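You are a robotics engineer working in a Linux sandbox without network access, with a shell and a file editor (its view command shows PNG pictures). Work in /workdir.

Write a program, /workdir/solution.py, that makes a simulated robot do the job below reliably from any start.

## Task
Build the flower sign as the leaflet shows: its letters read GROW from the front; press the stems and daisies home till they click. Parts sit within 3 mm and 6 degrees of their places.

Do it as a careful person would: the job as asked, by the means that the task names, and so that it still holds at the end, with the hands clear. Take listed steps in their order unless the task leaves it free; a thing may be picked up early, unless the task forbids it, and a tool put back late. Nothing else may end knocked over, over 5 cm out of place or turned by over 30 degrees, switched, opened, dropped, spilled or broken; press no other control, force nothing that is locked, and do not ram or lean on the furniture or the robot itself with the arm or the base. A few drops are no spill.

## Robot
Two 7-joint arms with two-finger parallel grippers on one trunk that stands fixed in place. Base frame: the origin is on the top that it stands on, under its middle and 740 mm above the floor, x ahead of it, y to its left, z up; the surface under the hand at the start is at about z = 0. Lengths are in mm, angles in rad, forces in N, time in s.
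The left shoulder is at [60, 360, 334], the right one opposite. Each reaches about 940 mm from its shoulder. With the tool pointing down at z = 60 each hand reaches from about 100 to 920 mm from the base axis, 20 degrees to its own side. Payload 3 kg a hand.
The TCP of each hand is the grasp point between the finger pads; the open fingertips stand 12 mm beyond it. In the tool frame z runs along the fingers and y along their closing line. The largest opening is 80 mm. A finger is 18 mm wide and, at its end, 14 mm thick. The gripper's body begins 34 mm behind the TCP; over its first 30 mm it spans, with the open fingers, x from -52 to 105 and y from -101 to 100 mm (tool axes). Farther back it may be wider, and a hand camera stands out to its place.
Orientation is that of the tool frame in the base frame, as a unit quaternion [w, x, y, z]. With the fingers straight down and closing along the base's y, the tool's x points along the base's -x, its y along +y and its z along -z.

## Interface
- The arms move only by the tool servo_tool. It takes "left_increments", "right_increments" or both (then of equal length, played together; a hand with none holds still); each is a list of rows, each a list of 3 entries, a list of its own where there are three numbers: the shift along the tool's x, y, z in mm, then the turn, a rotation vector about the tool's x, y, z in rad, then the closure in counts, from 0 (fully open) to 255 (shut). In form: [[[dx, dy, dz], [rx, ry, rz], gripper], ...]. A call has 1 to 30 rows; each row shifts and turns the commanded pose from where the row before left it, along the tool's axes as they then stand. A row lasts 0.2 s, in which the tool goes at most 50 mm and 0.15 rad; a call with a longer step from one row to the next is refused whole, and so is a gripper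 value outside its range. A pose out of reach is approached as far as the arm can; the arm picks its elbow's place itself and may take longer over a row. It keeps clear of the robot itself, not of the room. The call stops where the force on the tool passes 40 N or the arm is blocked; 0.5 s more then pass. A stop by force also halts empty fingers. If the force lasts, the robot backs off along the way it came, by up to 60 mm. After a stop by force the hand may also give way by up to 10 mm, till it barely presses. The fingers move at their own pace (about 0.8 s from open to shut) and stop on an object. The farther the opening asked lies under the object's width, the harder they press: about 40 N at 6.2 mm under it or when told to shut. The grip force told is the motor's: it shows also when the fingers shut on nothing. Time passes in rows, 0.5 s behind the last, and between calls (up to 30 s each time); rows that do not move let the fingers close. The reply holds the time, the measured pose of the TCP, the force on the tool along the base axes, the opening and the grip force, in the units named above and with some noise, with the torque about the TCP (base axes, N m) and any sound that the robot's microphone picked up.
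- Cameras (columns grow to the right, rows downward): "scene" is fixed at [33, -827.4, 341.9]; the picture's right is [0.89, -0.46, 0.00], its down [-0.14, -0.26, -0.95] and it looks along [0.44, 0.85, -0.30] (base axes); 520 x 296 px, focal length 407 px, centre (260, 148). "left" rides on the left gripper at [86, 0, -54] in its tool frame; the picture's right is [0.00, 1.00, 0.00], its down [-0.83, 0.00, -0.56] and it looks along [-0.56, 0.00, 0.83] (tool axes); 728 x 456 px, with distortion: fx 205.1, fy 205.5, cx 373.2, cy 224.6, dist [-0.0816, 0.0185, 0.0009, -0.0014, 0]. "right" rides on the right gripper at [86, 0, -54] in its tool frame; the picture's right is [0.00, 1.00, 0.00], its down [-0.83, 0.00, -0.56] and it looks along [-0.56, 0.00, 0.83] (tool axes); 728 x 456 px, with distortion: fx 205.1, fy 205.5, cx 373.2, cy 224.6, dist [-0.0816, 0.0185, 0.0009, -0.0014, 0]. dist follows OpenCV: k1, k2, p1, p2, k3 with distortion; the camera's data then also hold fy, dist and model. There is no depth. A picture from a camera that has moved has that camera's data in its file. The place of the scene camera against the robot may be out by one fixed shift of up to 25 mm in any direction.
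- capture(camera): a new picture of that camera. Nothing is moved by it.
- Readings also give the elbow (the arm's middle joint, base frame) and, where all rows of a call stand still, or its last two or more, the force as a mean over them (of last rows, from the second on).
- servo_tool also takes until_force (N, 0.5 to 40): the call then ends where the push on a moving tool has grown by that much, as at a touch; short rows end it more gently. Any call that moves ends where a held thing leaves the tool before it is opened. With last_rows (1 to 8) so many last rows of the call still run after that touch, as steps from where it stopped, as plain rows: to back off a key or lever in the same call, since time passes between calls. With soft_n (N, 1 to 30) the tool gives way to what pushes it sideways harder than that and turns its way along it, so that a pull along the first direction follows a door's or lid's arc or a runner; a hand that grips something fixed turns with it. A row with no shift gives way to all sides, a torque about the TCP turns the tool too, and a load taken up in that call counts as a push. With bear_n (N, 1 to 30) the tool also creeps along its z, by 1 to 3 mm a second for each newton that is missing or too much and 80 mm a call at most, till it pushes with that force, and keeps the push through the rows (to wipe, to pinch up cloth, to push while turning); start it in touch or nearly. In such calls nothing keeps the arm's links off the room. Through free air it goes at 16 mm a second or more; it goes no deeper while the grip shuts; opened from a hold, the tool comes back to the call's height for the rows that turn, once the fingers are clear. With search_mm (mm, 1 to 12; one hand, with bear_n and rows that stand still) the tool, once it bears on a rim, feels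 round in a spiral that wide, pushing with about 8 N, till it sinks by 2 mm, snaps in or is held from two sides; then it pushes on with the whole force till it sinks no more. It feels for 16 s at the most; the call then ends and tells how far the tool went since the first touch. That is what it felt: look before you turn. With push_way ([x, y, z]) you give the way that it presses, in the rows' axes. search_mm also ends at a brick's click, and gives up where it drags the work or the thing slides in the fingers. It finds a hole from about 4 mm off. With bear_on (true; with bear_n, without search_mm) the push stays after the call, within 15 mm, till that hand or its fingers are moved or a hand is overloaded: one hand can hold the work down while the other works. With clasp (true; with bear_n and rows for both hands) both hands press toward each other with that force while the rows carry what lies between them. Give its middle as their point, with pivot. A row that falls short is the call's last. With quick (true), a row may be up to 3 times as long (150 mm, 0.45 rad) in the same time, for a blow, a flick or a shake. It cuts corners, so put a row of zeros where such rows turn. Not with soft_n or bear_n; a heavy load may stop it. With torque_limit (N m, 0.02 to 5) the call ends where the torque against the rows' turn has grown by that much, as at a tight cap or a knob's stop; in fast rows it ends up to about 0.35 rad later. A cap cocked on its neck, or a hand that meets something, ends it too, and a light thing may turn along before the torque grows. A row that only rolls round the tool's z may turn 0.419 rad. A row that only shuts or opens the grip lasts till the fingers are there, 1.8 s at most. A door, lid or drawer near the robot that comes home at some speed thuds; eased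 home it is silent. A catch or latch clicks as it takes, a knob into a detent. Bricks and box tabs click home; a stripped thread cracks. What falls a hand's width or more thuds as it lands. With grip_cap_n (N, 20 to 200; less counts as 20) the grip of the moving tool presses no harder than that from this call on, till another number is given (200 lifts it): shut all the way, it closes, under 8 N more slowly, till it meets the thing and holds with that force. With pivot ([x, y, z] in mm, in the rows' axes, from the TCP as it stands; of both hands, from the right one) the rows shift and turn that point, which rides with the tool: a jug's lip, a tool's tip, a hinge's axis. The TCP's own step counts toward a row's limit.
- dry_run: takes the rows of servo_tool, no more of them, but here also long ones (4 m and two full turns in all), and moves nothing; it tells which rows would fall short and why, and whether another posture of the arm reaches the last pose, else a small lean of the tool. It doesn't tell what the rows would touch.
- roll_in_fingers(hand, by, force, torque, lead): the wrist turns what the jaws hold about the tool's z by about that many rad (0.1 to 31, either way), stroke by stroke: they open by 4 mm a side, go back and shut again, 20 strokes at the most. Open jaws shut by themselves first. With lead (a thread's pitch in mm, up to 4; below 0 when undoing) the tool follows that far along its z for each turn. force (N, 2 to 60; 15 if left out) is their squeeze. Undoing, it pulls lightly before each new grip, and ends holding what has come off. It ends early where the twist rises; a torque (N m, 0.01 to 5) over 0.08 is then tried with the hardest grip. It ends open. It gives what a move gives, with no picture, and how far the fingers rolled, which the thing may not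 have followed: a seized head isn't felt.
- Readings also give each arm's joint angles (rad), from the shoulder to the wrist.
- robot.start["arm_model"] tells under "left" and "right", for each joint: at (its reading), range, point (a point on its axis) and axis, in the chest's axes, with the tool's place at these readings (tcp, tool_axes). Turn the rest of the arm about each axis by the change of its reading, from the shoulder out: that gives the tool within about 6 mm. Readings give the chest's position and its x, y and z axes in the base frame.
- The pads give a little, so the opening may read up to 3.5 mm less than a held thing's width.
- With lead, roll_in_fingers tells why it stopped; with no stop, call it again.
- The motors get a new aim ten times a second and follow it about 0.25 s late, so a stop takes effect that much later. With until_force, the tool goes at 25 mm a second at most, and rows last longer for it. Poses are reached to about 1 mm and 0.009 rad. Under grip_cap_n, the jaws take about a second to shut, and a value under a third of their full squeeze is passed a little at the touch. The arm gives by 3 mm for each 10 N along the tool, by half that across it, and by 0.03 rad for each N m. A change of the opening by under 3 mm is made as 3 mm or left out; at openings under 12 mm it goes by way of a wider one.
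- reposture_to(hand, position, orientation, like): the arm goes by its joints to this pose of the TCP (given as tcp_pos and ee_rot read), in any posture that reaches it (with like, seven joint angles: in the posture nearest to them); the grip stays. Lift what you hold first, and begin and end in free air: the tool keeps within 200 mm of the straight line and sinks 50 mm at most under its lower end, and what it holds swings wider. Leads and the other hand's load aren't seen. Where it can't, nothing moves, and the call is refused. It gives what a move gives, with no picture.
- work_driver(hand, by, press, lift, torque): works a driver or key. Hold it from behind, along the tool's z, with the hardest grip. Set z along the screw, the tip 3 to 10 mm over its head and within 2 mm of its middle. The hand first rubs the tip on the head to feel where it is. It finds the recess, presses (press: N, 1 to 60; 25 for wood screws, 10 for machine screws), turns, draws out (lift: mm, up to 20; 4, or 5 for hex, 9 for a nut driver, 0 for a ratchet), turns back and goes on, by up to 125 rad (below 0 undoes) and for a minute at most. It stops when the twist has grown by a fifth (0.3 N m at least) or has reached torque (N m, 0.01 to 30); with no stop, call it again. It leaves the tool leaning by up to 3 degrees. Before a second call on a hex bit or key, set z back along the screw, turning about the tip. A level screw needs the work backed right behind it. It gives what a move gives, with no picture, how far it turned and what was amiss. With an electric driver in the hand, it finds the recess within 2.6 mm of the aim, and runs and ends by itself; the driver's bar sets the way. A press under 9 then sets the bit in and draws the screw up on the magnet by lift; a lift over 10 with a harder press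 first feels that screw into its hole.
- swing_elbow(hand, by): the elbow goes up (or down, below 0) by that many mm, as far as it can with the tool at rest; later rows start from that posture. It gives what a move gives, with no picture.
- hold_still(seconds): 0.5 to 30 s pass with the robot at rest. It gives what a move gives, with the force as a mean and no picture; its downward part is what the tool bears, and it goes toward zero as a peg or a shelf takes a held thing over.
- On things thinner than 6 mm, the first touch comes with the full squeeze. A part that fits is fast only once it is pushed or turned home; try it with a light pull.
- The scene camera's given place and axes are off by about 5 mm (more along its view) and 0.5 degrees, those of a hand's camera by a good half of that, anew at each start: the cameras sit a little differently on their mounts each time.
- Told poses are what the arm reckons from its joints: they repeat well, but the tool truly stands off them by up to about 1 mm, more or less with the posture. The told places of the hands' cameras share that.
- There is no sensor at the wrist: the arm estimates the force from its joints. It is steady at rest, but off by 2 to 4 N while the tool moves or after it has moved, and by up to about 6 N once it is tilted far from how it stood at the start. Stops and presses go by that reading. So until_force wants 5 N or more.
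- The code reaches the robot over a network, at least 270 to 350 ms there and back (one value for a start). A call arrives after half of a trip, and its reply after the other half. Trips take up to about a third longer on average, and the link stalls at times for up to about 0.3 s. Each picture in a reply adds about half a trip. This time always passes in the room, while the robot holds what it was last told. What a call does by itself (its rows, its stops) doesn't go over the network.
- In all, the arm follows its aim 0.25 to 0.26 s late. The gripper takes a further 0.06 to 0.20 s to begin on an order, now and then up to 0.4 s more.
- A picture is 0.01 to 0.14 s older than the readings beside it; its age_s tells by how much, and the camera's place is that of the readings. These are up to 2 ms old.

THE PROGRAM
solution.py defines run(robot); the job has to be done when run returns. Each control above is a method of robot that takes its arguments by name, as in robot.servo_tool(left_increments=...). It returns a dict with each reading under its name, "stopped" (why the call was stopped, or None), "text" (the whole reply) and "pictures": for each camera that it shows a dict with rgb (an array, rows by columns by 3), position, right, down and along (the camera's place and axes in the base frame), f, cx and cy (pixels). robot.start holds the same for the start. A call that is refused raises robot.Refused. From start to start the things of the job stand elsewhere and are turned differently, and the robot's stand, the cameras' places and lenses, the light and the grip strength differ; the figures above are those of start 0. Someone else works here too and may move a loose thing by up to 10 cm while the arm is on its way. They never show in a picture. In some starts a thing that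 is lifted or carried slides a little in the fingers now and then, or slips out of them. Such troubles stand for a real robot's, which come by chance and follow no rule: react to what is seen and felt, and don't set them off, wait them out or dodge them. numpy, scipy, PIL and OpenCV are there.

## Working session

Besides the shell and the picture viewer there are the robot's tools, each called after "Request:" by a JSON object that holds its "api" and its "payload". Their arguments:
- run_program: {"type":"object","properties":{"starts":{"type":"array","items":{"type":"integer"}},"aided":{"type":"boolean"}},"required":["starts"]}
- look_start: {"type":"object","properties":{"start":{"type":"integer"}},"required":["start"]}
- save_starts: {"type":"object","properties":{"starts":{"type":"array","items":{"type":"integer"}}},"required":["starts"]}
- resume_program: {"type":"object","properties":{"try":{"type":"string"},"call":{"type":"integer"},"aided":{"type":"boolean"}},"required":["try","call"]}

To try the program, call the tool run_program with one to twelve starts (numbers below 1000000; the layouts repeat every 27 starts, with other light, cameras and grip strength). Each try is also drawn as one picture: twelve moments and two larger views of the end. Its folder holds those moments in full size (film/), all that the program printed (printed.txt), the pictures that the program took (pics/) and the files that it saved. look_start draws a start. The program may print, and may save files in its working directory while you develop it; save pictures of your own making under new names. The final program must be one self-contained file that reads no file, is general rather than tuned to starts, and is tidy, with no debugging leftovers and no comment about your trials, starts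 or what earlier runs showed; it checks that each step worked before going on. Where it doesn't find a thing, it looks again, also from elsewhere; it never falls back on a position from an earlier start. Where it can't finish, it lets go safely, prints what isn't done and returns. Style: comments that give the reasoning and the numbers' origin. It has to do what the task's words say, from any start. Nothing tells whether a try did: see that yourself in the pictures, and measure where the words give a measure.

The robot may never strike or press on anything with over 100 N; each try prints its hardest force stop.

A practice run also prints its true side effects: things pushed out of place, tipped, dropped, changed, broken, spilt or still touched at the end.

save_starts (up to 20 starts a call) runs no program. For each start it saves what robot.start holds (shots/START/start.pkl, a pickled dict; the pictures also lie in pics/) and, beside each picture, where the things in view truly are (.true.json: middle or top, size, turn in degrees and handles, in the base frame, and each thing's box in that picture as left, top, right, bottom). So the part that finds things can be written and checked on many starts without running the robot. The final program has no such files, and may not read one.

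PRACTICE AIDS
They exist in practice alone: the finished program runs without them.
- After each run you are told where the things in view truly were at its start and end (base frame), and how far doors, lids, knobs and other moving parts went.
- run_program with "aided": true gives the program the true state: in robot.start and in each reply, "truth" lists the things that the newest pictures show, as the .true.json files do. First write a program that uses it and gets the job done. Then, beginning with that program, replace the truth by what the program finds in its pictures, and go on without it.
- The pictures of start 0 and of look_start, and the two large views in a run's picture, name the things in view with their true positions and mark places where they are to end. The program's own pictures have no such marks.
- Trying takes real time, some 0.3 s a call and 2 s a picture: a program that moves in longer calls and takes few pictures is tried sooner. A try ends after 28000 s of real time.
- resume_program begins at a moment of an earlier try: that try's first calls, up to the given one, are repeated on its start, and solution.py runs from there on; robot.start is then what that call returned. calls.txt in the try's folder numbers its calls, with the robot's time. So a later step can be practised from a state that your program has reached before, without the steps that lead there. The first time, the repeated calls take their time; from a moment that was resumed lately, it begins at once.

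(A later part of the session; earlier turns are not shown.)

```bash
cd /workdir; cat src/00* src/10* src/20* src/30* src/35* 2>/dev/null
```

```text
import contextlib
import functools
import itertools
from collections import namedtuple

import cv2
import numpy as np
from scipy.optimize import least_squares
from scipy.sparse.csgraph import dijkstra
from scipy.spatial.transform import Rotation

SIDES = ("left", "right")
OTHER = {"left": "right", "right": "left"}


class Trouble(Exception):
    """A step did not work; its text says what was seen or felt."""


# --------------------------------------------------------------------------------------------
# Poses are 4 x 4 matrices, in mm and rad.
# --------------------------------------------------------------------------------------------

X, Y, Z = np.eye(3)
DOWN = np.diag([-1.0, 1.0, -1.0, 1.0])  # fingers straight down, closing along y


def shift(x=0.0, y=0.0, z=0.0):
    pose = np.eye(4)
    pose[:3, 3] = x, y, z
    return pose


def turn(vector):
    pose = np.eye(4)
    pose[:3, :3] = cv2.Rodrigues(np.asarray(vector, float))[0]
    return pose


def spins(count):
    return np.array([turn(2 * np.pi * i / count * Z) for i in range(count)])


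def inv(pose):
    return np.linalg.inv(pose)


def apply(pose, points):
    return np.asarray(points, float) @ pose[:3, :3].T + pose[:3, 3]


def turn_vector(pose):
    return Rotation.from_matrix(pose[..., :3, :3]).as_rotvec()


def heading(pose):
    return np.arctan2(pose[1, 0], pose[0, 0])


def on_table(x, y, yaw, z=0.0):
    return shift(x, y, z) @ turn(yaw * Z)


def dot(a, b):
    return np.einsum("...i,...i", a, b)


def norm(vectors):
    return np.sqrt(dot(vectors, vectors))


def unit(vectors):
    return vectors / np.maximum(norm(vectors), 1e-9)[..., None]


def between(a, b, part):
    """The pose that far along the straight way from a to b."""
    pose = a @ turn(part * turn_vector(inv(a) @ b))
    pose[:3, 3] = a[:3, 3] + part * (b[:3, 3] - a[:3, 3])
    return pose


def apart(a, b):
    """Distance and angle between two poses."""
    return norm(a[:3, 3] - b[:3, 3]), norm(turn_vector(inv(a) @ b))


def nearest(poses, pose):
    """That of the poses which is turned the least against the pose."""
    return poses[np.argmin(norm(turn_vector(inv(pose) @ poses)))]


# --------------------------------------------------------------------------------------------
# Kinematics. The joint axes in robot.start["arm_model"] are those of a Franka arm; these are its
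# link lengths as modified Denavit-Hartenberg rows (a, d, sine of the twist).
# --------------------------------------------------------------------------------------------

LINKS = [(0, 334, 0), (0, 0, -1), (0, 316, 1), (82.5, 0, 1), (-82.5, 384, -1), (0, 0, 1), (88, 0, 1)]
TOOL = shift(z=207) @ np.diag([-1.0, -1.0, 1.0, 1.0])
FOOT = {"left": shift(60, 360), "right": shift(60, -360)}
# Link angle = reading * SIGN + ZERO.
SIGN = {"left": np.array([-1.0, 1, -1, -1, -1, -1, -1]), "right": np.array([1.0, 1, 1, -1, 1, -1, 1])}
ZERO = np.array([0, 0, 0, 0, 0, np.pi, 0])
LOWEST = np.array([-2.862, -1.728, -2.862, 0.105, -2.862, -0.576, -3.648])
HIGHEST = np.array([2.862, 1.728, 2.862, 3.037, 2.862, 3.124, 2.077])
ROLLS = np.linspace(LOWEST[6] + 0.1, HIGHEST[6] - 0.1, 64)  # the spare freedom, in 5 degree steps


def link_frames(side, postures):
    """For each posture the frames of the foot, of the seven links and of the tool."""
    angles = np.atleast_2d(postures) * SIGN[side] + ZERO
    frames = np.empty((len(angles), 9, 4, 4))
    frames[:, 0] = FOOT[side]
    for i, (a, d, twist) in enumerate(LINKS):
        joint = np.tile(np.eye(4), (len(angles), 1, 1))
        joint[:, 0, 0] = joint[:, 1, 1] = np.cos(angles[:, i])
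        joint[:, 1, 0] = np.sin(angles[:, i])
        joint[:, 0, 1] = -joint[:, 1, 0]
        flat = 1 - abs(twist)
        link = np.array([[1, 0, 0, a], [0, flat, -twist, -twist * d], [0, twist, flat, flat * d], [0, 0, 0, 1]])
        frames[:, i + 1] = frames[:, i] @ link @ joint
    frames[:, 8] = frames[:, 7] @ TOOL
    return frames


def tool_pose(side, posture):
    return link_frames(side, posture)[0, 8]


def joint_room(postures):
    return np.minimum(postures - LOWEST, HIGHEST - postures)


def postures_for(side, poses):
    """All postures that reach the tool poses, and for each the number of its pose.

    With the last joint given, the wrist's middle is known; its distance from the shoulder gives
    the elbow's angle, and the wrist and the shoulder then have two solutions each.
    """
    flange = inv(FOOT[side] @ shift(z=LINKS[0][1])) @ np.asarray(poses) @ inv(TOOL)
    number = np.repeat(np.arange(len(flange)), len(ROLLS))
    t7 = np.tile(ROLLS * SIGN[side][6], len(flange))[:, None]
    x7, y7, z7, origin = np.moveaxis(flange[number, :3], 2, 0)
    x6, y6 = np.cos(t7) * x7 - np.sin(t7) * y7, -z7
    wrist = origin - 88 * x6
    upper, fore = np.hypot(316, 82.5), np.hypot(384, 82.5)
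    found = []
    with np.errstate(invalid="ignore", divide="ignore"):
        t4 = -np.arccos((dot(wrist, wrist) - upper ** 2 - fore ** 2) / (2 * upper * fore))[:, None]
        t4 -= np.arctan(82.5 / 316) + np.arctan(82.5 / 384)
        across = 316 * np.sin(t4) + 82.5 * np.cos(t4) - 82.5  # the wrist in the elbow's axes
        along = 316 * np.cos(t4) - 82.5 * np.sin(t4) + 384
        u, v = dot(wrist, x6)[:, None], dot(wrist, y6)[:, None]
        for wrist_way, shoulder_way in itertools.product((1, -1), repeat=2):
            t6 = np.arctan2(u, v) + wrist_way * np.arccos(along / np.hypot(u, v))
            x5, z5 = np.cos(t6) * x6 - np.sin(t6) * y6, np.sin(t6) * x6 + np.cos(t6) * y6
            x4 = (wrist - along * z5) / across
            t5 = np.arctan2(-dot(x5, np.cross(x4, z5)), dot(x5, x4))
            x3, z3 = np.cos(t4) * x4 - np.sin(t4) * z5, np.sin(t4) * x4 + np.cos(t4) * z5
            t2 = shoulder_way * np.arccos(z3[:, 2])
            t1 = np.arctan2(shoulder_way * z3[:, 1], shoulder_way * z3[:, 0])
            z2 = np.stack([-np.sin(t1), np.cos(t1), 0 * t1], axis=1)
            t3 = np.arctan2(dot(x3, z2), dot(x3, np.cross(z2, z3)))
            found.append(np.column_stack([t1, t2, t3, t4, t5, t6, t7]))
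        postures = ((np.concatenate(found) - ZERO) * SIGN[side] - LOWEST) % (2 * np.pi) + LOWEST
        good = np.all(joint_room(postures) > 0, axis=1)
    return postures[good], np.tile(number, 4)[good]


def follow(side, postures, poses):
    """Where the joints go when each tool is led to a nearby pose with the least joint motion.

    Returns the postures and whether each got there.
    """
    postures = np.array(postures)
    for _ in range(6):
        frames = link_frames(side, postures)
        tool = frames[:, 8]
        # 200 mm a radian makes turns and shifts count about alike.
        miss = np.hstack([(poses[..., :3, 3] - tool[:, :3, 3]) / 200,
                          turn_vector(poses[..., :3, :3] @ tool[:, :3, :3].transpose(0, 2, 1))])
        axes = frames[:, 1:8, :3, 2] * SIGN[side][:, None]
        rates = np.concatenate([np.cross(axes, tool[:, None, :3, 3] - frames[:, 1:8, :3, 3]) / 200, axes], axis=2)
        pull = np.linalg.solve(rates.transpose(0, 2, 1) @ rates + 1e-3 * np.eye(6), miss[..., None])
        postures += np.clip((rates @ pull)[..., 0], -0.3, 0.3)
    return postures, norm(miss) < 2e-3


# --------------------------------------------------------------------------------------------
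# Clearances. A box is a pose whose axes are as long as its half sides; a ball is (x, y, z, r).
# --------------------------------------------------------------------------------------------

FAR = 40.0  # gaps wider than this are not told apart


def boxes(*spans):
    """Boxes from their spans (x0, x1, y0, y1, z0, z1)."""
    spans = np.reshape(np.array(spans, float), (-1, 3, 2))
    return np.reshape([shift(*s.mean(axis=1)) @ np.diag([*(s[:, 1] - s[:, 0]) / 2, 1]) for s in spans], (-1, 4, 4))


def column(radius, height, count=4):
    """So many boxes that together make an upright prism with twice as many sides."""
    side = radius * np.tan(np.pi / 2 / count)
    return spins(2 * count)[:count] @ boxes((-radius, radius, -side, side, 0, height))


def ball_gaps(balls, solids):
    """Gaps (..., box, ball) between balls (..., ball, 4) and boxes (..., box, 4, 4)."""
    halves = norm(np.swapaxes(solids[..., :3, :3], -1, -2))[..., None, :]
    local = (balls[..., None, :, :3] - solids[..., None, :3, 3]) @ (solids[..., :3, :3] / halves)
    return norm(np.maximum(np.abs(local) - halves, 0)) - balls[..., None, :, 3]


def box_gaps(moving, fixed):
    """For each set of boxes in moving the least gap to the fixed ones, by separating axes."""
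    hulls = np.concatenate([moving[..., :3, 3], norm(norm(moving[..., :3, :3]))[..., None]], axis=-1)
    case, j, i = np.nonzero(ball_gaps(hulls, fixed) < FAR)
    a, b = moving[case, i, :3], fixed[j, :3]
    edges = np.concatenate([a[..., :3], b[..., :3]], axis=2)
    ways = unit(edges.transpose(0, 2, 1))
    axes = unit(np.concatenate([ways, np.cross(ways[:, :3, None], ways[:, None, 3:]).reshape(-1, 9, 3)], axis=1))
    gaps = np.abs(axes @ (a - b)[..., 3:])[..., 0] - np.abs(axes @ edges).sum(axis=2)
    least = np.full(len(moving), FAR)
    np.minimum.at(least, case, np.where(norm(axes) > 0.5, gaps, -np.inf).max(axis=1))
    return least


# The gripper in its tool frame, measured from the other hand's pictures: the body in two steps,
# the small box opposite the camera, the camera and its stalk.
PALM = boxes((-22, 22, -101, 101, -50, -34), (-30, 30, -101, 101, -110, -50), (-52, -28, -16, 16, -82, -46),
             (75, 111, -20, 20, -83, -48), (30, 75, -15, 15, -100, -72))
# Balls that cover the right arm's links, each in its link's frame: (link, x, y, z, r).
LIMBS = np.array([
    (0, 0, 0, 60, 75), (0, -60, 0, 60, 70), (0, 0, 0, 10, 78),
    (1, 0, -80, 0, 55), (1, 0, -30, 0, 60), (1, 0, 0, -60, 57), (1, 0, 0, -120, 57), (1, 0, 0, -170, 57),
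    (2, 0, 0, 30, 60), (2, 0, 0, 80, 55), (2, 0, -60, 20, 57), (2, 0, -120, 0, 57), (2, 0, -170, 0, 57),
    (3, 0, 0, -60, 50), (3, 0, 0, -100, 57), (3, 82, 60, 0, 52), (3, 82, 20, 0, 55),
    (4, 0, 0, 20, 55), (4, 0, 0, 60, 52), (4, -82, 95, 0, 57), (4, -82, 60, 0, 55),
    (5, 0, 55, 0, 55), (5, 0, 75, 0, 50), (5, 0, 0, -220, 57), (5, 0, 50, -180, 50), (5, 0, 80, -140, 30),
    (5, 0, 88, -95, 30), (5, 0, 95, -50, 30),
    (6, 0, 0, 10, 48), (6, 88, 30, 0, 48), (6, 88, -10, 0, 48),
    (7, 0, 0, 70, 44), (7, 0, -40, 70, 25), (7, 0, -70, 70, 22)], float)
LINK = LIMBS[:, 0].astype(int)
# The left arm is the mirror image: that flips z in links 2, 4 and 6, and y in the others.
MIRROR = {"right": 1.0, "left": np.where(np.isin(LINK, (2, 4, 6))[:, None], [1, 1, -1], [1, -1, 1])}
FEET = np.concatenate([FOOT[side] @ boxes((-160, 20, -100, 100, 0, 40), (-130, 0, -75, 75, 40, 125)) for side in SIDES])
# The robot keeps its hands out of a drum round each foot; dry runs show how large it is.
GUARDS = np.concatenate([FOOT[side] @ column(96, 144, 8) for side in SIDES])
# What never moves: the table, and the mast between the arms with its foot, its plate and its
# pole, which leans back by 0.225 rad.
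FIXED = np.concatenate([boxes((-1500, 1500, -1500, 1500, -100, 0), (-125, 73, -26, 26, 92, 107)), column(48, 92),
                        shift(-3, 0, 107) @ turn(-0.225 * Y) @ column(16, 800)])

# Least gaps in mm: robot to itself, links to things, hand to things on its way and at its work.
SELF_GAP, ARM_GAP, TRAVEL_GAP, WORK_GAP = 1.0, 8.0, 16.0, 1.5
# The robot's own guard sets in at 0 to 9 mm by these shapes. So the first two gaps are to be this
# much wider wherever that can be had; where it can't, a dry run has the last word.
SPARE = 8.0


def hand_boxes(opening):
    """The gripper at an opening. A finger is 14 mm thick at its end and 26 mm at its root."""
    y = opening / 2
    fingers = boxes((-10, 10, y, y + 16, -5, 12), (-10, 10, y, y + 26, -34, -5),
                    (-10, 10, -y - 16, -y, -5, 12), (-10, 10, -y - 26, -y, -34, -5))
    return np.concatenate([PALM, fingers])


def limb_balls(side, frames):
    frames = frames[:, LINK]
    middles = (frames[..., :3, :3] @ (LIMBS[:, 1:4] * MIRROR[side])[..., None])[..., 0] + frames[..., :3, 3]
    return np.concatenate([middles, np.broadcast_to(LIMBS[:, 4:], (len(frames), len(LIMBS), 1))], axis=2)


def gaps_between(balls, others):
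    return norm(balls[..., :, None, :3] - others[..., None, :, :3]) - balls[..., :, None, 3] - others[..., None, :, 3]


class Room:
    """What one arm has to keep clear of: the things on the table and the rest of the robot."""

    def __init__(self, side, things, other_posture, other_hand, shunned):
        self.side, self.shunned = side, shunned
        self.things = np.concatenate([FIXED, *things])
        frames = link_frames(OTHER[side], other_posture)
        self.balls = limb_balls(OTHER[side], frames)[0]
        self.solids = frames[0, 8] @ other_hand

    def hand_gap(self, poses, hand):
        """The gap from the hand's boxes to the things, at each tool pose."""
        return box_gaps(np.asarray(poses)[:, None] @ hand, self.things)

    def arm_slack(self, postures, hand):
        """By how much each posture keeps more than the least gaps, that of hand to things aside."""
        frames = link_frames(self.side, postures)
        balls, hand = limb_balls(self.side, frames), frames[:, 8, None] @ hand
        moving = balls[:, LINK >= 2]
        robot = [gaps_between(balls[:, LINK <= 2], balls[:, LINK >= 5]), gaps_between(moving, self.balls),
                 ball_gaps(balls[:, LINK <= 5], hand), ball_gaps(self.balls, hand), ball_gaps(moving, self.solids)]
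        own = np.min([gaps.min(axis=(1, 2)) for gaps in robot] + [box_gaps(hand, np.concatenate([self.solids, GUARDS]))], axis=0)
        return np.minimum(own - SELF_GAP, ball_gaps(moving, self.things).min(axis=(1, 2)) - ARM_GAP)

    def travel_slack(self, postures, hand, extra=0.0):
        poses = link_frames(self.side, postures)[:, 8]
        return np.minimum(self.arm_slack(postures, hand) - SPARE, self.hand_gap(poses, hand) - TRAVEL_GAP - extra)


# --------------------------------------------------------------------------------------------
# Shapes, for comparing with pictures. A loft is a row of rings of points, closed at both ends,
# with a colour for the first end, for each span between rings and for the last end.
# --------------------------------------------------------------------------------------------

# Colours as the logs of red / green and blue / green, against grey; read off pictures of the kit.
# Shade and glare move a colour toward grey, so it spreads along that way more than across it.
COLOURS = {"table": (-0.16, 0.22), "blue": (-0.29, 0.28), "green": (-0.37, -0.14), "leaf": (-0.47, -0.42),
           "pink": (0.37, 0.12), "purple": (0.25, 0.46), "yellow": (0.11, -0.58), "amber": (0.21, -0.82),
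           "wood": (0.25, -0.28), "clay": (0.54, -0.30), "white": (0.01, -0.01), "dark": (0.24, -0.10)}
# The pictures blur colour more than brightness: what thin or small patches may be taken for.
BLURS_INTO = {"leaf": {"green": 1.0, "yellow": 0.6}, "amber": {"yellow": 1.0, "wood": 0.6}, "clay": {"dark": 0.4, "pink": 0.3},
               "wood": {"yellow": 0.3, "clay": 0.3}}
COLOUR_NUMBER = {name: i for i, name in enumerate(COLOURS)}
HUES = unit(np.array(list(COLOURS.values()), np.float32))
DEPTHS = norm(np.array(list(COLOURS.values()), np.float32))
SPREAD_ALONG = np.where(np.array(list(COLOURS)) == "table", 0.05, 0.06 + 0.1 * DEPTHS).astype(np.float32)
SPREAD_ACROSS = np.where(np.isin(list(COLOURS), ("table", "blue")), 0.03, 0.045 + 0.03 * DEPTHS).astype(np.float32)
PROBES = 100


def loft(rings, *colours):
    return np.array(rings, float), list(colours) if len(colours) > 1 else list(colours) * (len(rings) + 1)


def moved(pose, body):
    return apply(pose, body[0]), body[1]


def lathe(profile, *colours, sides=32):
    """A round body from points (r, z)."""
    return loft([(spins(sides) @ [r, 0, z, 1])[:, :3] for r, z in profile], *colours)


def block(x0, x1, y0, y1, z0, z1, *colours):
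    return loft([[(x0, y0, z), (x1, y0, z), (x1, y1, z), (x0, y1, z)] for z in (z0, z1)], *colours)


def stroke(sections, colour):
    """A letter's stroke from its sections, each an outer and an inner point (x, z, x, z)."""
    y = LETTER_DEPTH / 2
    return loft([[(a, -y, b), (a, y, b), (c, y, d), (c, -y, d)] for a, b, c, d in sections], colour)


def bend(x, z, first, last):
    """Sections round a corner, from and to so many degrees: 20 mm outer radius, 16 mm of stroke."""
    return [(x + 20 * np.cos(a), z + 20 * np.sin(a), x + 4 * np.cos(a), z + 4 * np.sin(a))
            for a in np.radians(np.linspace(first, last, 7))]


class Shape:
    """Triangles, points along the edges that may show as lines, and probes spread over the skin.

    On an angular shape the light also brings out sharp edges between faces of one colour.
    """

    def __init__(self, *lofts, angular=False):
        self.angular = angular
        corners, faces, colours = [], [], []
        for rings, names in lofts:
            number = len(corners) + np.arange(rings[..., 0].size).reshape(rings.shape[:2])
            beside = np.roll(number, -1, axis=1)
            spans = [np.column_stack([np.full(len(number[0]) - 2, number[0, 0]), number[0, 2:], number[0, 1:-1]])]
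            spans += [np.concatenate([np.column_stack([a, b, d]), np.column_stack([a, d, c])])
                      for a, b, c, d in zip(number, beside, number[1:], beside[1:])]
            spans += [(spans[0] + number[-1, 0] - number[0, 0])[:, ::-1]]
            corners += list(rings.reshape(-1, 3))
            inside_out = np.linalg.det(np.array(corners)[np.concatenate(spans)]).sum() < 0
            for span, name in zip(spans, names):
                faces += list(span[:, ::-1] if inside_out else span)
                colours += [COLOUR_NUMBER[name]] * len(span)
        corners, faces = np.array(corners), np.array(faces)
        self.triangles = corners[faces]
        self.colours = np.array(colours)
        areas = np.cross(self.triangles[:, 1] - self.triangles[:, 0], self.triangles[:, 2] - self.triangles[:, 0]) / 2
        self.normals = unit(areas)
        self.middle = (corners.min(axis=0) + corners.max(axis=0)) / 2
        self.radius = norm(corners - self.middle).max()

        sides = np.sort(np.stack([faces, np.roll(faces, 1, axis=1)], axis=2).reshape(-1, 2), axis=1)
        order = np.lexsort(sides.T)
        ends, pairs = corners[sides[order[::2]]], order.reshape(-1, 2) // 3
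        bent = (dot(*self.normals[pairs.T]) < 0.999) | np.not_equal(*self.colours[pairs.T])
        ends, pairs = ends[bent], pairs[bent]
        counts = np.ceil(norm(ends[:, 1] - ends[:, 0]) / max(1.0, self.radius / 100) + 1e-6).astype(int)
        self.line_faces = np.repeat(pairs, counts, axis=0)
        self.line_steps = np.repeat((ends[:, 1] - ends[:, 0]) / counts[:, None], counts, axis=0)
        along = np.concatenate([np.arange(count) + 0.5 for count in counts])[:, None]
        self.line_points = np.repeat(ends[:, 0], counts, axis=0) + along * self.line_steps

        share = np.cumsum(norm(areas))
        self.probe_faces = np.searchsorted(share, (np.arange(PROBES) + 0.5) / PROBES * share[-1])
        mix = np.random.default_rng(0).dirichlet(np.ones(3), PROBES)
        self.probes = (mix[:, None] @ self.triangles[self.probe_faces])[:, 0]

    def differ(self, a, b):
        """Whether the faces of these numbers look different."""
        return (self.colours[a] != self.colours[b]) | (self.angular & (dot(self.normals[a], self.normals[b]) < 0.6))

    def first_hits(self, eye, rays):
        """For each unit ray from the eye the face that it meets first (-1: none) and how far off."""
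        facing = np.nonzero(dot(self.normals, eye - self.triangles[:, 0]) > 0)[0]
        spokes = (self.triangles[facing] - eye).astype(np.float32)
        walls = np.cross(spokes, np.roll(spokes, 1, axis=1))
        rays = rays.astype(np.float32)
        inside = (rays @ walls[:, 0].T >= 0) & (rays @ walls[:, 1].T >= 0) & (rays @ walls[:, 2].T >= 0)
        ray, face = np.nonzero(inside)
        normals = self.normals[facing[face]]
        far = dot(spokes[face, 0], normals) / np.minimum(dot(rays[ray], normals), -1e-9)
        order = np.argsort(-far)  # so that the nearest is written last
        hits, ranges = np.full(len(rays), -1), np.full(len(rays), np.inf)
        hits[ray[order]], ranges[ray[order]] = facing[face[order]], far[order]
        return hits, ranges
```

```bash
cd /workdir; cat src/40* src/50*
```

```text
# --------------------------------------------------------------------------------------------
# The kit, measured from calibrated pictures. Every frame has z up and its origin at the bottom
# middle (of a letter's body, not its tenons). On plinth and letters x runs the way GROW reads.
# --------------------------------------------------------------------------------------------

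PLINTH_TOP = 28.0
STEM_FOOT = 13.0  # height of the floor of a stem's hole
STEM_RADIUS, TIP_RADIUS, TIP_LENGTH = 4.0, 3.0, 8.0
TENON = 11.0
LETTER_HEIGHT, LETTER_DEPTH = 75.0, 18.0
POT_HEIGHT = 28.0
HOLDER_TOP, HOLDER_PLATE = 21.0, 8.0  # the heights at which letters and stems stand in their holders

# A grasp: the tool's pose in the part's frame, the part's width there, and how awkward it is.
Grasp = namedtuple("Grasp", "pose width cost")


def grasps_at(point, width, leans, cost=0.0, spin=0.0, short=0.0):
    """Grasps from above that close along y and lean by so many degrees, the camera's side up.

    Where a part lies on the table the TCP stops short of the point, for the fingertips' sake.
    """
    return [Grasp(shift(*point) @ turn(spin * Z) @ turn(np.radians(lean) * Y) @ DOWN @ shift(z=-short), width, cost)
            for lean in leans]


def grasps_lying(point, width, depth, spins_of_hand=(0.0,)):
    """Grasps for a part that lies on its side, with the point that deep over what it lies on.

    The fingers come square to it or tilted, and their corners (12 mm on, 10 aside) keep 2 mm clear.
    Those that lean toward the part's top are best for standing it up again.
    """
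    grasps = []
    for tilt, way, spin in itertools.product((-45, -35, -20, 0, 20, 40), (1, -1), spins_of_hand):
        short = 12 + 10 * np.tan(np.radians(abs(tilt))) - (depth - 2) / np.cos(np.radians(tilt))
        grasps += grasps_at(point, width, [way * (90 + tilt)], 1.2 + tilt / 90 + 0.4 * (way < 0), spin, max(short, 0))
    return grasps


class Thing:
    """Something on the table, with the boxes that hold it and its pose once that is known.

    Its twins are turns that change its looks only in the details; its rests are the ways it can
    stand or lie, each free to be shifted and turned on the table.
    """

    def __init__(self, name, solids, shape, twins=spins(1)):
        self.name, self.solids, self.shape, self.twins = name, solids, shape, twins
        self.rests = [np.eye(4)]
        self.pose = None
        self.last_pose = None  # while it is lost from sight

    def middle(self):
        return apply(self.last_pose if self.pose is None else self.pose, self.shape.middle)

    def lose(self):
        if self.pose is not None:
            self.last_pose, self.pose = self.pose, None

    def tipped(self, *turns):
        """Rests on the table after these turns, each given in degrees."""
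        poses = [turn(np.radians(degrees)) for degrees in turns]
        return [shift(z=-apply(pose, self.shape.triangles)[..., 2].min()) @ pose for pose in poses]


class Part(Thing):
    """A thing to fit. Its seat is its place in the plinth's frame; spins leave it looking the same."""

    def __init__(self, name, kind, solids, shape, seat, grasps, spin_count, entry):
        super().__init__(name, solids, shape)
        self.kind, self.seat, self.grasps, self.spins = kind, seat, grasps, spins(spin_count)
        self.odd_grasps = []  # more grasps, for when it has fallen over
        self.lays = []  # ways to lay it on the table from which it can be stood up
        self.entry = entry  # how far over its seat the part first meets what it goes into or onto
        self.clicks = kind in ("stem", "daisy")
        self.fitted = False
        self.inspected = False  # whether it was seen from near and from two sides since it was found

    def is_upright(self):
        return self.pose[2, 2] > np.cos(0.15)

    def levelled(self, pose):
        """A round part that is tipped, spun so that its y axis is level for the fingers."""
        if self.kind == "letter" or abs(pose[2, 2]) > np.cos(0.15):
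            return pose
        return pose @ turn(np.arctan2(pose[2, 1], pose[2, 0]) * Z)


# For each letter: its middle on the plinth, its half width, its colour, its tenons' middles and
# half length, and its strokes.
RING = bend(9, 55, 0, 90) + bend(-9, 55, 90, 180) + bend(-9, 20, 180, 270) + bend(9, 20, 270, 360)
LETTERS = {
    "G": (-108.0, 29.0, "green", [0], 10, [[(29, 51, 13, 51)] + RING + [(29, 42, 13, 42)], [(0, 27, 0, 42), (14, 27, 14, 42)]]),
    "R": (-40.5, 27.5, "pink", [-19.5, 19.5], 6,
          [[(-27.5, 0, -12, 0), (-27.5, 75, -12, 75)], [(27.5, 0, 10, 0), (15, 31, -3, 31)],
           [(-13, 75, -13, 59)] + bend(7.5, 55, 90, 0) + bend(7.5, 47, 0, -90) + [(-13, 27, -13, 43)]]),
    "O": (28.0, 29.0, "yellow", [0], 10, [RING + RING[:1]]),
    "W": (103.0, 37.5, "blue", [-17, 17], 6,
          [np.array(sections) * [way, 1, way, 1] for way in (1, -1)
           for sections in ([(25, 0, 9, 0), (37.5, 75, 22, 75)], [(25, 0, 9, 0), (8.5, 52, -8.5, 52)])])}


def letter(name):
    x, half_width, colour, tenons, half_tenon, strokes = LETTERS[name]
    symmetric = name in "OW"
    # The pads lie on its faces at the top or at a shoulder, or else on its narrow sides, which
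    # lets the hand lean the other way and takes a letter that lies flat.
    top, shoulder = (46, (29, 0, 65)) if name == "W" else (66, (19, 0, 60))
    facings, grasps = np.array([0] if symmetric else [0, np.pi]), []
    for spin in facings:
        grasps += grasps_at((0, 0, top), LETTER_DEPTH, (0, 12, -12, 24, -24, 35, -35, 45, 55), 0.0, spin)
        grasps += grasps_at(apply(turn(spin * Z), shoulder), LETTER_DEPTH, (0, 15, 30, 45, 60, 75, 90), 0.4, spin)
        grasps += grasps_at(apply(turn((spin + np.pi) * Z), shoulder), LETTER_DEPTH, (0, -15, -30, -45), 0.4, spin)
        if name != "W":
            grasps += grasps_at((0, 0, 50), 2 * half_width, (0, 15, -15, 30, -30, 45, 55), 0.8, spin + np.pi / 2)
    shape = Shape(*[stroke(sections, colour) for sections in strokes],
                  *[block(t - half_tenon, t + half_tenon, -4.5, 4.5, -TENON, 0, "wood") for t in tenons], angular=True)
    solids = boxes((-half_width, half_width, -9, 9, -TENON, LETTER_HEIGHT))
    part = Part(name, "letter", solids, shape, shift(x, 0, PLINTH_TOP), grasps, 2 if symmetric else 1, TENON)
    part.twins = spins(1 if symmetric else 2)
    part.lays = part.tipped(90 * X, -90 * X)
    part.rests = [shift(z=HOLDER_TOP)] + part.lays + part.tipped(90 * Y, -90 * Y, 180 * X)
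    for z in {"R": (6, 42, 56), "W": (12, 27, 42, 54)}.get(name, (20, 32, 44, 56)):  # where both sides bear on the pads
        width = 53 + z / 3 if name == "W" else 2 * half_width
        part.odd_grasps += grasps_lying((0, 0, z), width, LETTER_DEPTH / 2, facings + np.pi / 2)
    return part


def stem(name, x, length):
    # 20 mm under the top the pads are on the green part, and the palm is 14 mm over the tip.
    grasps = grasps_at((0, 0, length - 20), 2 * STEM_RADIUS, range(-30, 61, 15))
    neck = length - TIP_LENGTH
    shape = Shape(lathe([(STEM_RADIUS, 0), (STEM_RADIUS, neck), (TIP_RADIUS, neck), (TIP_RADIUS, length)],
                        "leaf", "leaf", "leaf", "wood", "wood", sides=16))
    part = Part(name, "stem", boxes((-4, 4, -4, 4, 0, length)), shape, shift(x, 0, STEM_FOOT), grasps, 24,
                PLINTH_TOP - STEM_FOOT)
    part.length = length
    part.lays = part.tipped(90 * X)
    part.rests = [shift(z=HOLDER_PLATE)] + part.lays
    for z in np.linspace(length - 20, 20, 4):
        part.odd_grasps += grasps_lying((0, 0, z), 2 * STEM_RADIUS, STEM_RADIUS)
    return part


def pot(name, on):
    # Only a hand that leans well over gets past the stem on the way down.
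    grasps = grasps_at((0, 0, 25), 35.0, (-30, -15, 0, 15, 30)) + grasps_at((0, 0, 24), 35.0, (38, 45, 52, 60, 68, 76), short=6)
    shape = Shape(lathe([(11.5, 0), (15.3, 19), (17.2, 19), (17.5, POT_HEIGHT), (15, POT_HEIGHT), (5, POT_HEIGHT)],
                        "clay", "clay", "clay", "clay", "clay", "dark", "dark"))
    part = Part(name, "pot", boxes((-17, 17, -17, 17, 0, POT_HEIGHT)), shape, shift(on.seat[0, 3], 0, PLINTH_TOP), grasps,
                48, STEM_FOOT + on.length - PLINTH_TOP)
    part.lays = part.tipped(78 * X)
    part.rests += part.lays + part.tipped(180 * X)
    part.odd_grasps = grasps_lying((0, 0, 23), 35.0, 12) + grasps_at((0, 0, 14), 35.0, (128, 140, 180, -150), 1.5, short=6)
    return part


def daisy(colour, on):
    grasps = grasps_at((0, 0, 15), 46.0, (0,)) + grasps_at((0, 0, 17), 46.0, (-15, 15, 30, 45))
    petal = lathe([(1.8, 4), (3.9, 10), (4.9, 15), (3.8, 19.9), (0.9, 23.4)], colour, sides=8)
    petal = moved(shift(z=14.1) @ np.diag([1, 1, 0.9, 1]) @ turn(np.pi / 2 * Y), petal)
    shape = Shape(lathe([(6.3, 0), (6.3, 11)], "leaf", sides=12), lathe([(6.1, 16.6), (4.9, 17.8), (2.4, 18.6)], "amber", sides=16),
                  *[moved(spin, petal) for spin in spins(10)])
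    part = Part(colour + " daisy", "daisy", boxes((-22, 22, -22, 22, 0, 18.5)), shape,
                on.seat @ shift(z=on.length - TIP_LENGTH), grasps, 40, TIP_LENGTH)
    part.twins = spins(30)[:3]
    part.rests += part.tipped(38 * X, 180 * X)
    # One that lies on its face is taken by its cup, and let go on its rim so that it tips back onto the cup.
    part.lays = [shift(z=up) @ lay for up in (0, 12, 24) for lay in part.tipped(38 * X, 55 * X, 70 * X)]
    part.odd_grasps = grasps_at((0, 0, 15), 46.0, (-60, -45, -30, 60, 75, 90), 1.0, short=4)
    for lean in (130, 145, 160, 180, -160, -148):
        part.odd_grasps += grasps_at((0, 0, 3), 12.6, [lean], 1.5, short=12 + (10 * abs(np.sin(np.radians(lean))) - 6) / -np.cos(np.radians(lean)))
    return part


def plinth():
    top = PLINTH_TOP
    slots = [block(x + t - half - 0.5, x + t + half + 0.5, -4.85, 4.85, top, top + 0.02, "dark")
             for x, _, _, tenons, half, _ in LETTERS.values() for t in tenons]
    holes = [moved(shift(x), lathe([(4.3, top), (4.3, top + 0.02)], "dark", sides=16)) for x in (-175, 175)]
    span = (-205, 205, -45, 45, 0, top)
    return Thing("plinth", boxes(span), Shape(block(*span, "wood"), *slots, *holes, angular=True), spins(2))


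def letter_holder():
    """A board with two grooves for the tenons."""
    span = (-90, 90, -55, 55, 0, HOLDER_TOP)
    grooves = [block(-88, 88, y - 5.3, y + 5.3, HOLDER_TOP, HOLDER_TOP + 0.02, "dark") for y in (-35, 35)]
    return Thing("letter holder", boxes(span), Shape(block(*span, "wood"), *grooves, angular=True))


def flower_holder():
    """A plate with a bar that has holes for the stems, and two pegs."""
    spans = [(-75, 75, -55, 25, 0, HOLDER_PLATE), (-75, 75, 25, 55, 0, 28),
             (-44.5, -39.5, -30.5, -25.5, 8, 28), (39.5, 44.5, -30.5, -25.5, 8, 28)]
    return Thing("flower holder", boxes(*spans), Shape(*[block(*span, "wood") for span in spans], angular=True), spins(2))


def leaflet():
    """Its board rises at 60 degrees to 265 mm; its stand is 40 mm deep behind that."""
    board = shift(y=-97) @ turn(np.radians(60) * X)
    solids = np.concatenate([board @ boxes((-210, 210, 0, 306, -30, 0)), boxes((-210, 210, 56, 97, 0, 265))])
    return Thing("leaflet", solids, Shape(moved(board, block(-210, 210, 0, 306, -2, 0, "white"))))


class Kit:
    def __init__(self):
        self.plinth, self.leaflet = plinth(), leaflet()
        self.letter_holder, self.flower_holder = letter_holder(), flower_holder()
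        self.letters = [letter(name) for name in LETTERS]
        self.stems = [stem("long stem", -175.0, 133.0), stem("short stem", 175.0, 98.0)]
        self.pots = [pot("pot for the long stem", self.stems[0]), pot("pot for the short stem", self.stems[1])]
        self.daisies = [daisy("white", self.stems[0]), daisy("purple", self.stems[1])]
        self.steps = [self.letters, self.stems, self.pots, self.daisies]  # in the leaflet's order
        self.parts = sum(self.steps, [])
        self.things = [self.plinth, self.letter_holder, self.flower_holder, self.leaflet] + self.parts

    def solids(self, but=()):
        return [thing.pose @ thing.solids for thing in self.things if thing.pose is not None and thing not in but]


# --------------------------------------------------------------------------------------------
# Choosing postures and the ways between them.
# --------------------------------------------------------------------------------------------

JOINT_MARGIN = 0.05  # rad kept from a joint's end
# A station: the tool's pose at the work, and the free pose and posture from which it goes there.
Station = namedtuple("Station", "cost choice work hover posture")


def posture_cost(side, postures):
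    """Low for joints well inside their ranges and an elbow that is up."""
    cramped = np.maximum(0, 1 - joint_room(postures) / 0.45) ** 2
    elbow = link_frames(side, postures)[:, 4, 2, 3]
    # With the wrist bent past straight the joints run fast, and getting there takes long.
    bent_back = np.clip((0.25 - postures[:, 5]) / 0.25, 0, 1)
    return cramped.sum(axis=1) + np.maximum(0, 600 - elbow) / 400 + 0.4 * bent_back


def best_station(room, works, hovers, costs, hand, load, now):
    """The best of several straight ways from a hover pose to a work pose, or None.

    The hand's gaps to the things are the caller's business. Postures are tried in the order of
    their cost, a few at a time, as checking one takes far longer than finding it.
    """
    if not len(works):
        return None
    for station in room.shunned:
        near = (norm(works[:, :3, 3] - station.work[:3, 3]) < 15) & (norm(turn_vector(inv(station.work) @ works)) < 0.18)
        costs = costs + 1.2 * near
    postures, choice = postures_for(room.side, works)
    cost = costs[choice] + posture_cost(room.side, postures) + 0.04 * norm(postures - now)
    order = np.argsort(cost)
    order = order[joint_room(postures[order]).min(axis=1) > JOINT_MARGIN]
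    best = None
    for batch in np.split(order, [n for n in (12, 48, 150, 400, 800, 1600) if n < len(order)]):
        if not len(batch) or best is not None and cost[batch[0]] > best.cost - 0.1:
            break
        slack = room.arm_slack(postures[batch], hand)
        batch, slack = batch[slack > 0], slack[slack > 0]
        way, cramp = postures[batch], 0 * slack
        for part in (0.5, 1.0):
            if not len(batch):
                break
            way, arrived = follow(room.side, way, (1 - part) * works[choice[batch]] + part * hovers[choice[batch]])
            slack = np.minimum(slack, room.arm_slack(way, np.concatenate([hand, load])))
            cramp = np.maximum(cramp, posture_cost(room.side, way) - posture_cost(room.side, postures[batch]))
            keep = arrived & (slack > 0) & (joint_room(way).min(axis=1) > JOINT_MARGIN)
            batch, way, slack, cramp = batch[keep], way[keep], slack[keep], cramp[keep]
        if len(batch):
            total = cost[batch] + cramp + np.interp(slack, (0, SPARE, SPARE + 20), (4, 1, 0))
            total += sum(np.exp(-(norm(way - station.posture) / 0.5) ** 2) for station in room.shunned)
            i = np.argmin(total)
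            if best is None or total[i] < best.cost:
                k = choice[batch[i]]
                best = Station(total[i], k, works[k], hovers[k], way[i])
    return best


READY = np.array([0, -0.3, 0, 1.8, 0, 1.6, 0])  # the hand points down, half a metre over the table
SWEEP = np.array([750, 750, 550, 550, 280, 330, 130.0])  # about how many mm the hand goes for a radian of each joint


class WayFinder:
    """Finds postures, joined by straight lines in the joints, that lead from start to goal.

    As things may have been moved, the hand keeps over a height between its ends, and gives
    things a berth that grows with the distance from the ends. Tight ends are put up with.
    """

    def __init__(self, room, start, goal, hand, height, berth):
        self.room, self.hand, self.height, self.berth = room, hand, height, berth
        self.ends = np.array([start, goal])
        self.tools = link_frames(room.side, self.ends)[:, 8]
        self.slack = room.travel_slack(self.ends, hand)

    def underside(self, poses):
        solids = poses[:, None] @ self.hand
        return np.min(solids[..., 2, 3] - np.abs(solids[..., 2, :3]).sum(axis=-1), axis=1)

    def is_clear(self, postures):
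        poses = link_frames(self.room.side, postures)[:, 8]
        ramps = self.underside(self.tools) + norm(poses[:, None, :2, 3] - self.tools[:, :2, 3]) - 25
        extra = np.minimum(0.15 * norm((postures[:, None] - self.ends) * SWEEP).min(axis=1), self.berth)
        free = self.room.travel_slack(postures, self.hand, extra) > min(0.0, self.slack.min() - 1)
        return free & (self.underside(poses) > np.minimum(ramps.min(axis=1), self.height))

    def reach(self, a, b):
        """How far it is clear from one posture toward another: b itself if all the way."""
        line = np.linspace(a, b, int(norm((b - a) * SWEEP) / 16) + 2)
        for first in range(1, len(line), 20):
            clear = self.is_clear(line[first:first + 20])
            if not clear.all():
                return line[max(first + np.argmin(clear) - 2, 0)]
        return b

    def shortest_through(self, nodes):
        """The shortest way is checked leg by leg, and blocked legs are struck out till one is left."""
        nodes = np.concatenate([self.ends, nodes[self.is_clear(nodes) & (joint_room(nodes).min(axis=1) > 0)]])
        lengths, clear = norm((nodes[:, None] - nodes) * SWEEP) + 150, set()  # each stop counts as 150 mm
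        while (came_from := dijkstra(lengths, indices=1, return_predecessors=True)[1])[0] >= 0:
            way = [0]
            while way[-1] != 1:
                way.append(came_from[way[-1]])
            for i, j in zip(way, way[1:]):
                if (i, j) not in clear and not np.array_equal(self.reach(nodes[i], nodes[j]), nodes[j]):
                    lengths[i, j] = lengths[j, i] = 0
                    break
                clear |= {(i, j), (j, i)}
            else:
                return nodes[way]
        return None

    def grow_trees(self, count):
        """Grows a tree of legs from each end, toward random aims and the other tree, till they meet."""
        random, trees = np.random.default_rng(0), [[[end]] for end in self.ends]
        for _ in range(count):
            trees.reverse()
            aim = trees[0][random.integers(len(trees[0]))][-1] + random.choice([0.3, 0.8]) * random.normal(size=7)
            aim = np.clip(aim, LOWEST + 0.1, HIGHEST - 0.1)
            for tree in trees:
                branch = tree[np.argmin(norm((np.array([branch[-1] for branch in tree]) - aim) * SWEEP))]
                aim = self.reach(branch[-1], aim)
                tree.append(branch + [aim])
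            if np.array_equal(trees[0][-1][-1], aim):
                return np.array(trees[0][-1][1:-1] + trees[1][-1][1:])
        return None

    def way(self, effort):
        """The way, or None. Most lead by the ends lifted straight up, or unfolded toward READY."""
        if self.slack[1] < -SPARE - 2:
            return None
        lifted = [follow(self.room.side, self.ends, shift(z=up) @ self.tools)[0] for up in (70, 160, 260)]
        unfolded = [self.ends + part * (READY - self.ends) * [0, 1, 0, 1, 0, 1, 0] for part in (0.5, 1.0)]
        nodes = np.concatenate(lifted + unfolded + [[READY]])
        way = self.shortest_through(nodes)
        grown = self.grow_trees(effort) if way is None else None
        return way if grown is None else self.shortest_through(np.concatenate([nodes, grown]))


def short_legs(side, a, b):
    """Splits a leg till the tool stays well within what reposture_to allows (200 mm aside, 50 down)."""
    track = link_frames(side, np.linspace(a, b, 15))[:, 8][:, :3, 3]
    aside = norm(track - np.linspace(track[0], track[-1], 15)).max()
    if aside < 150 and track[:, 2].min() > min(track[0, 2], track[-1, 2]) - 35:
        return [b]
    return short_legs(side, a, (a + b) / 2) + short_legs(side, (a + b) / 2, b)
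```

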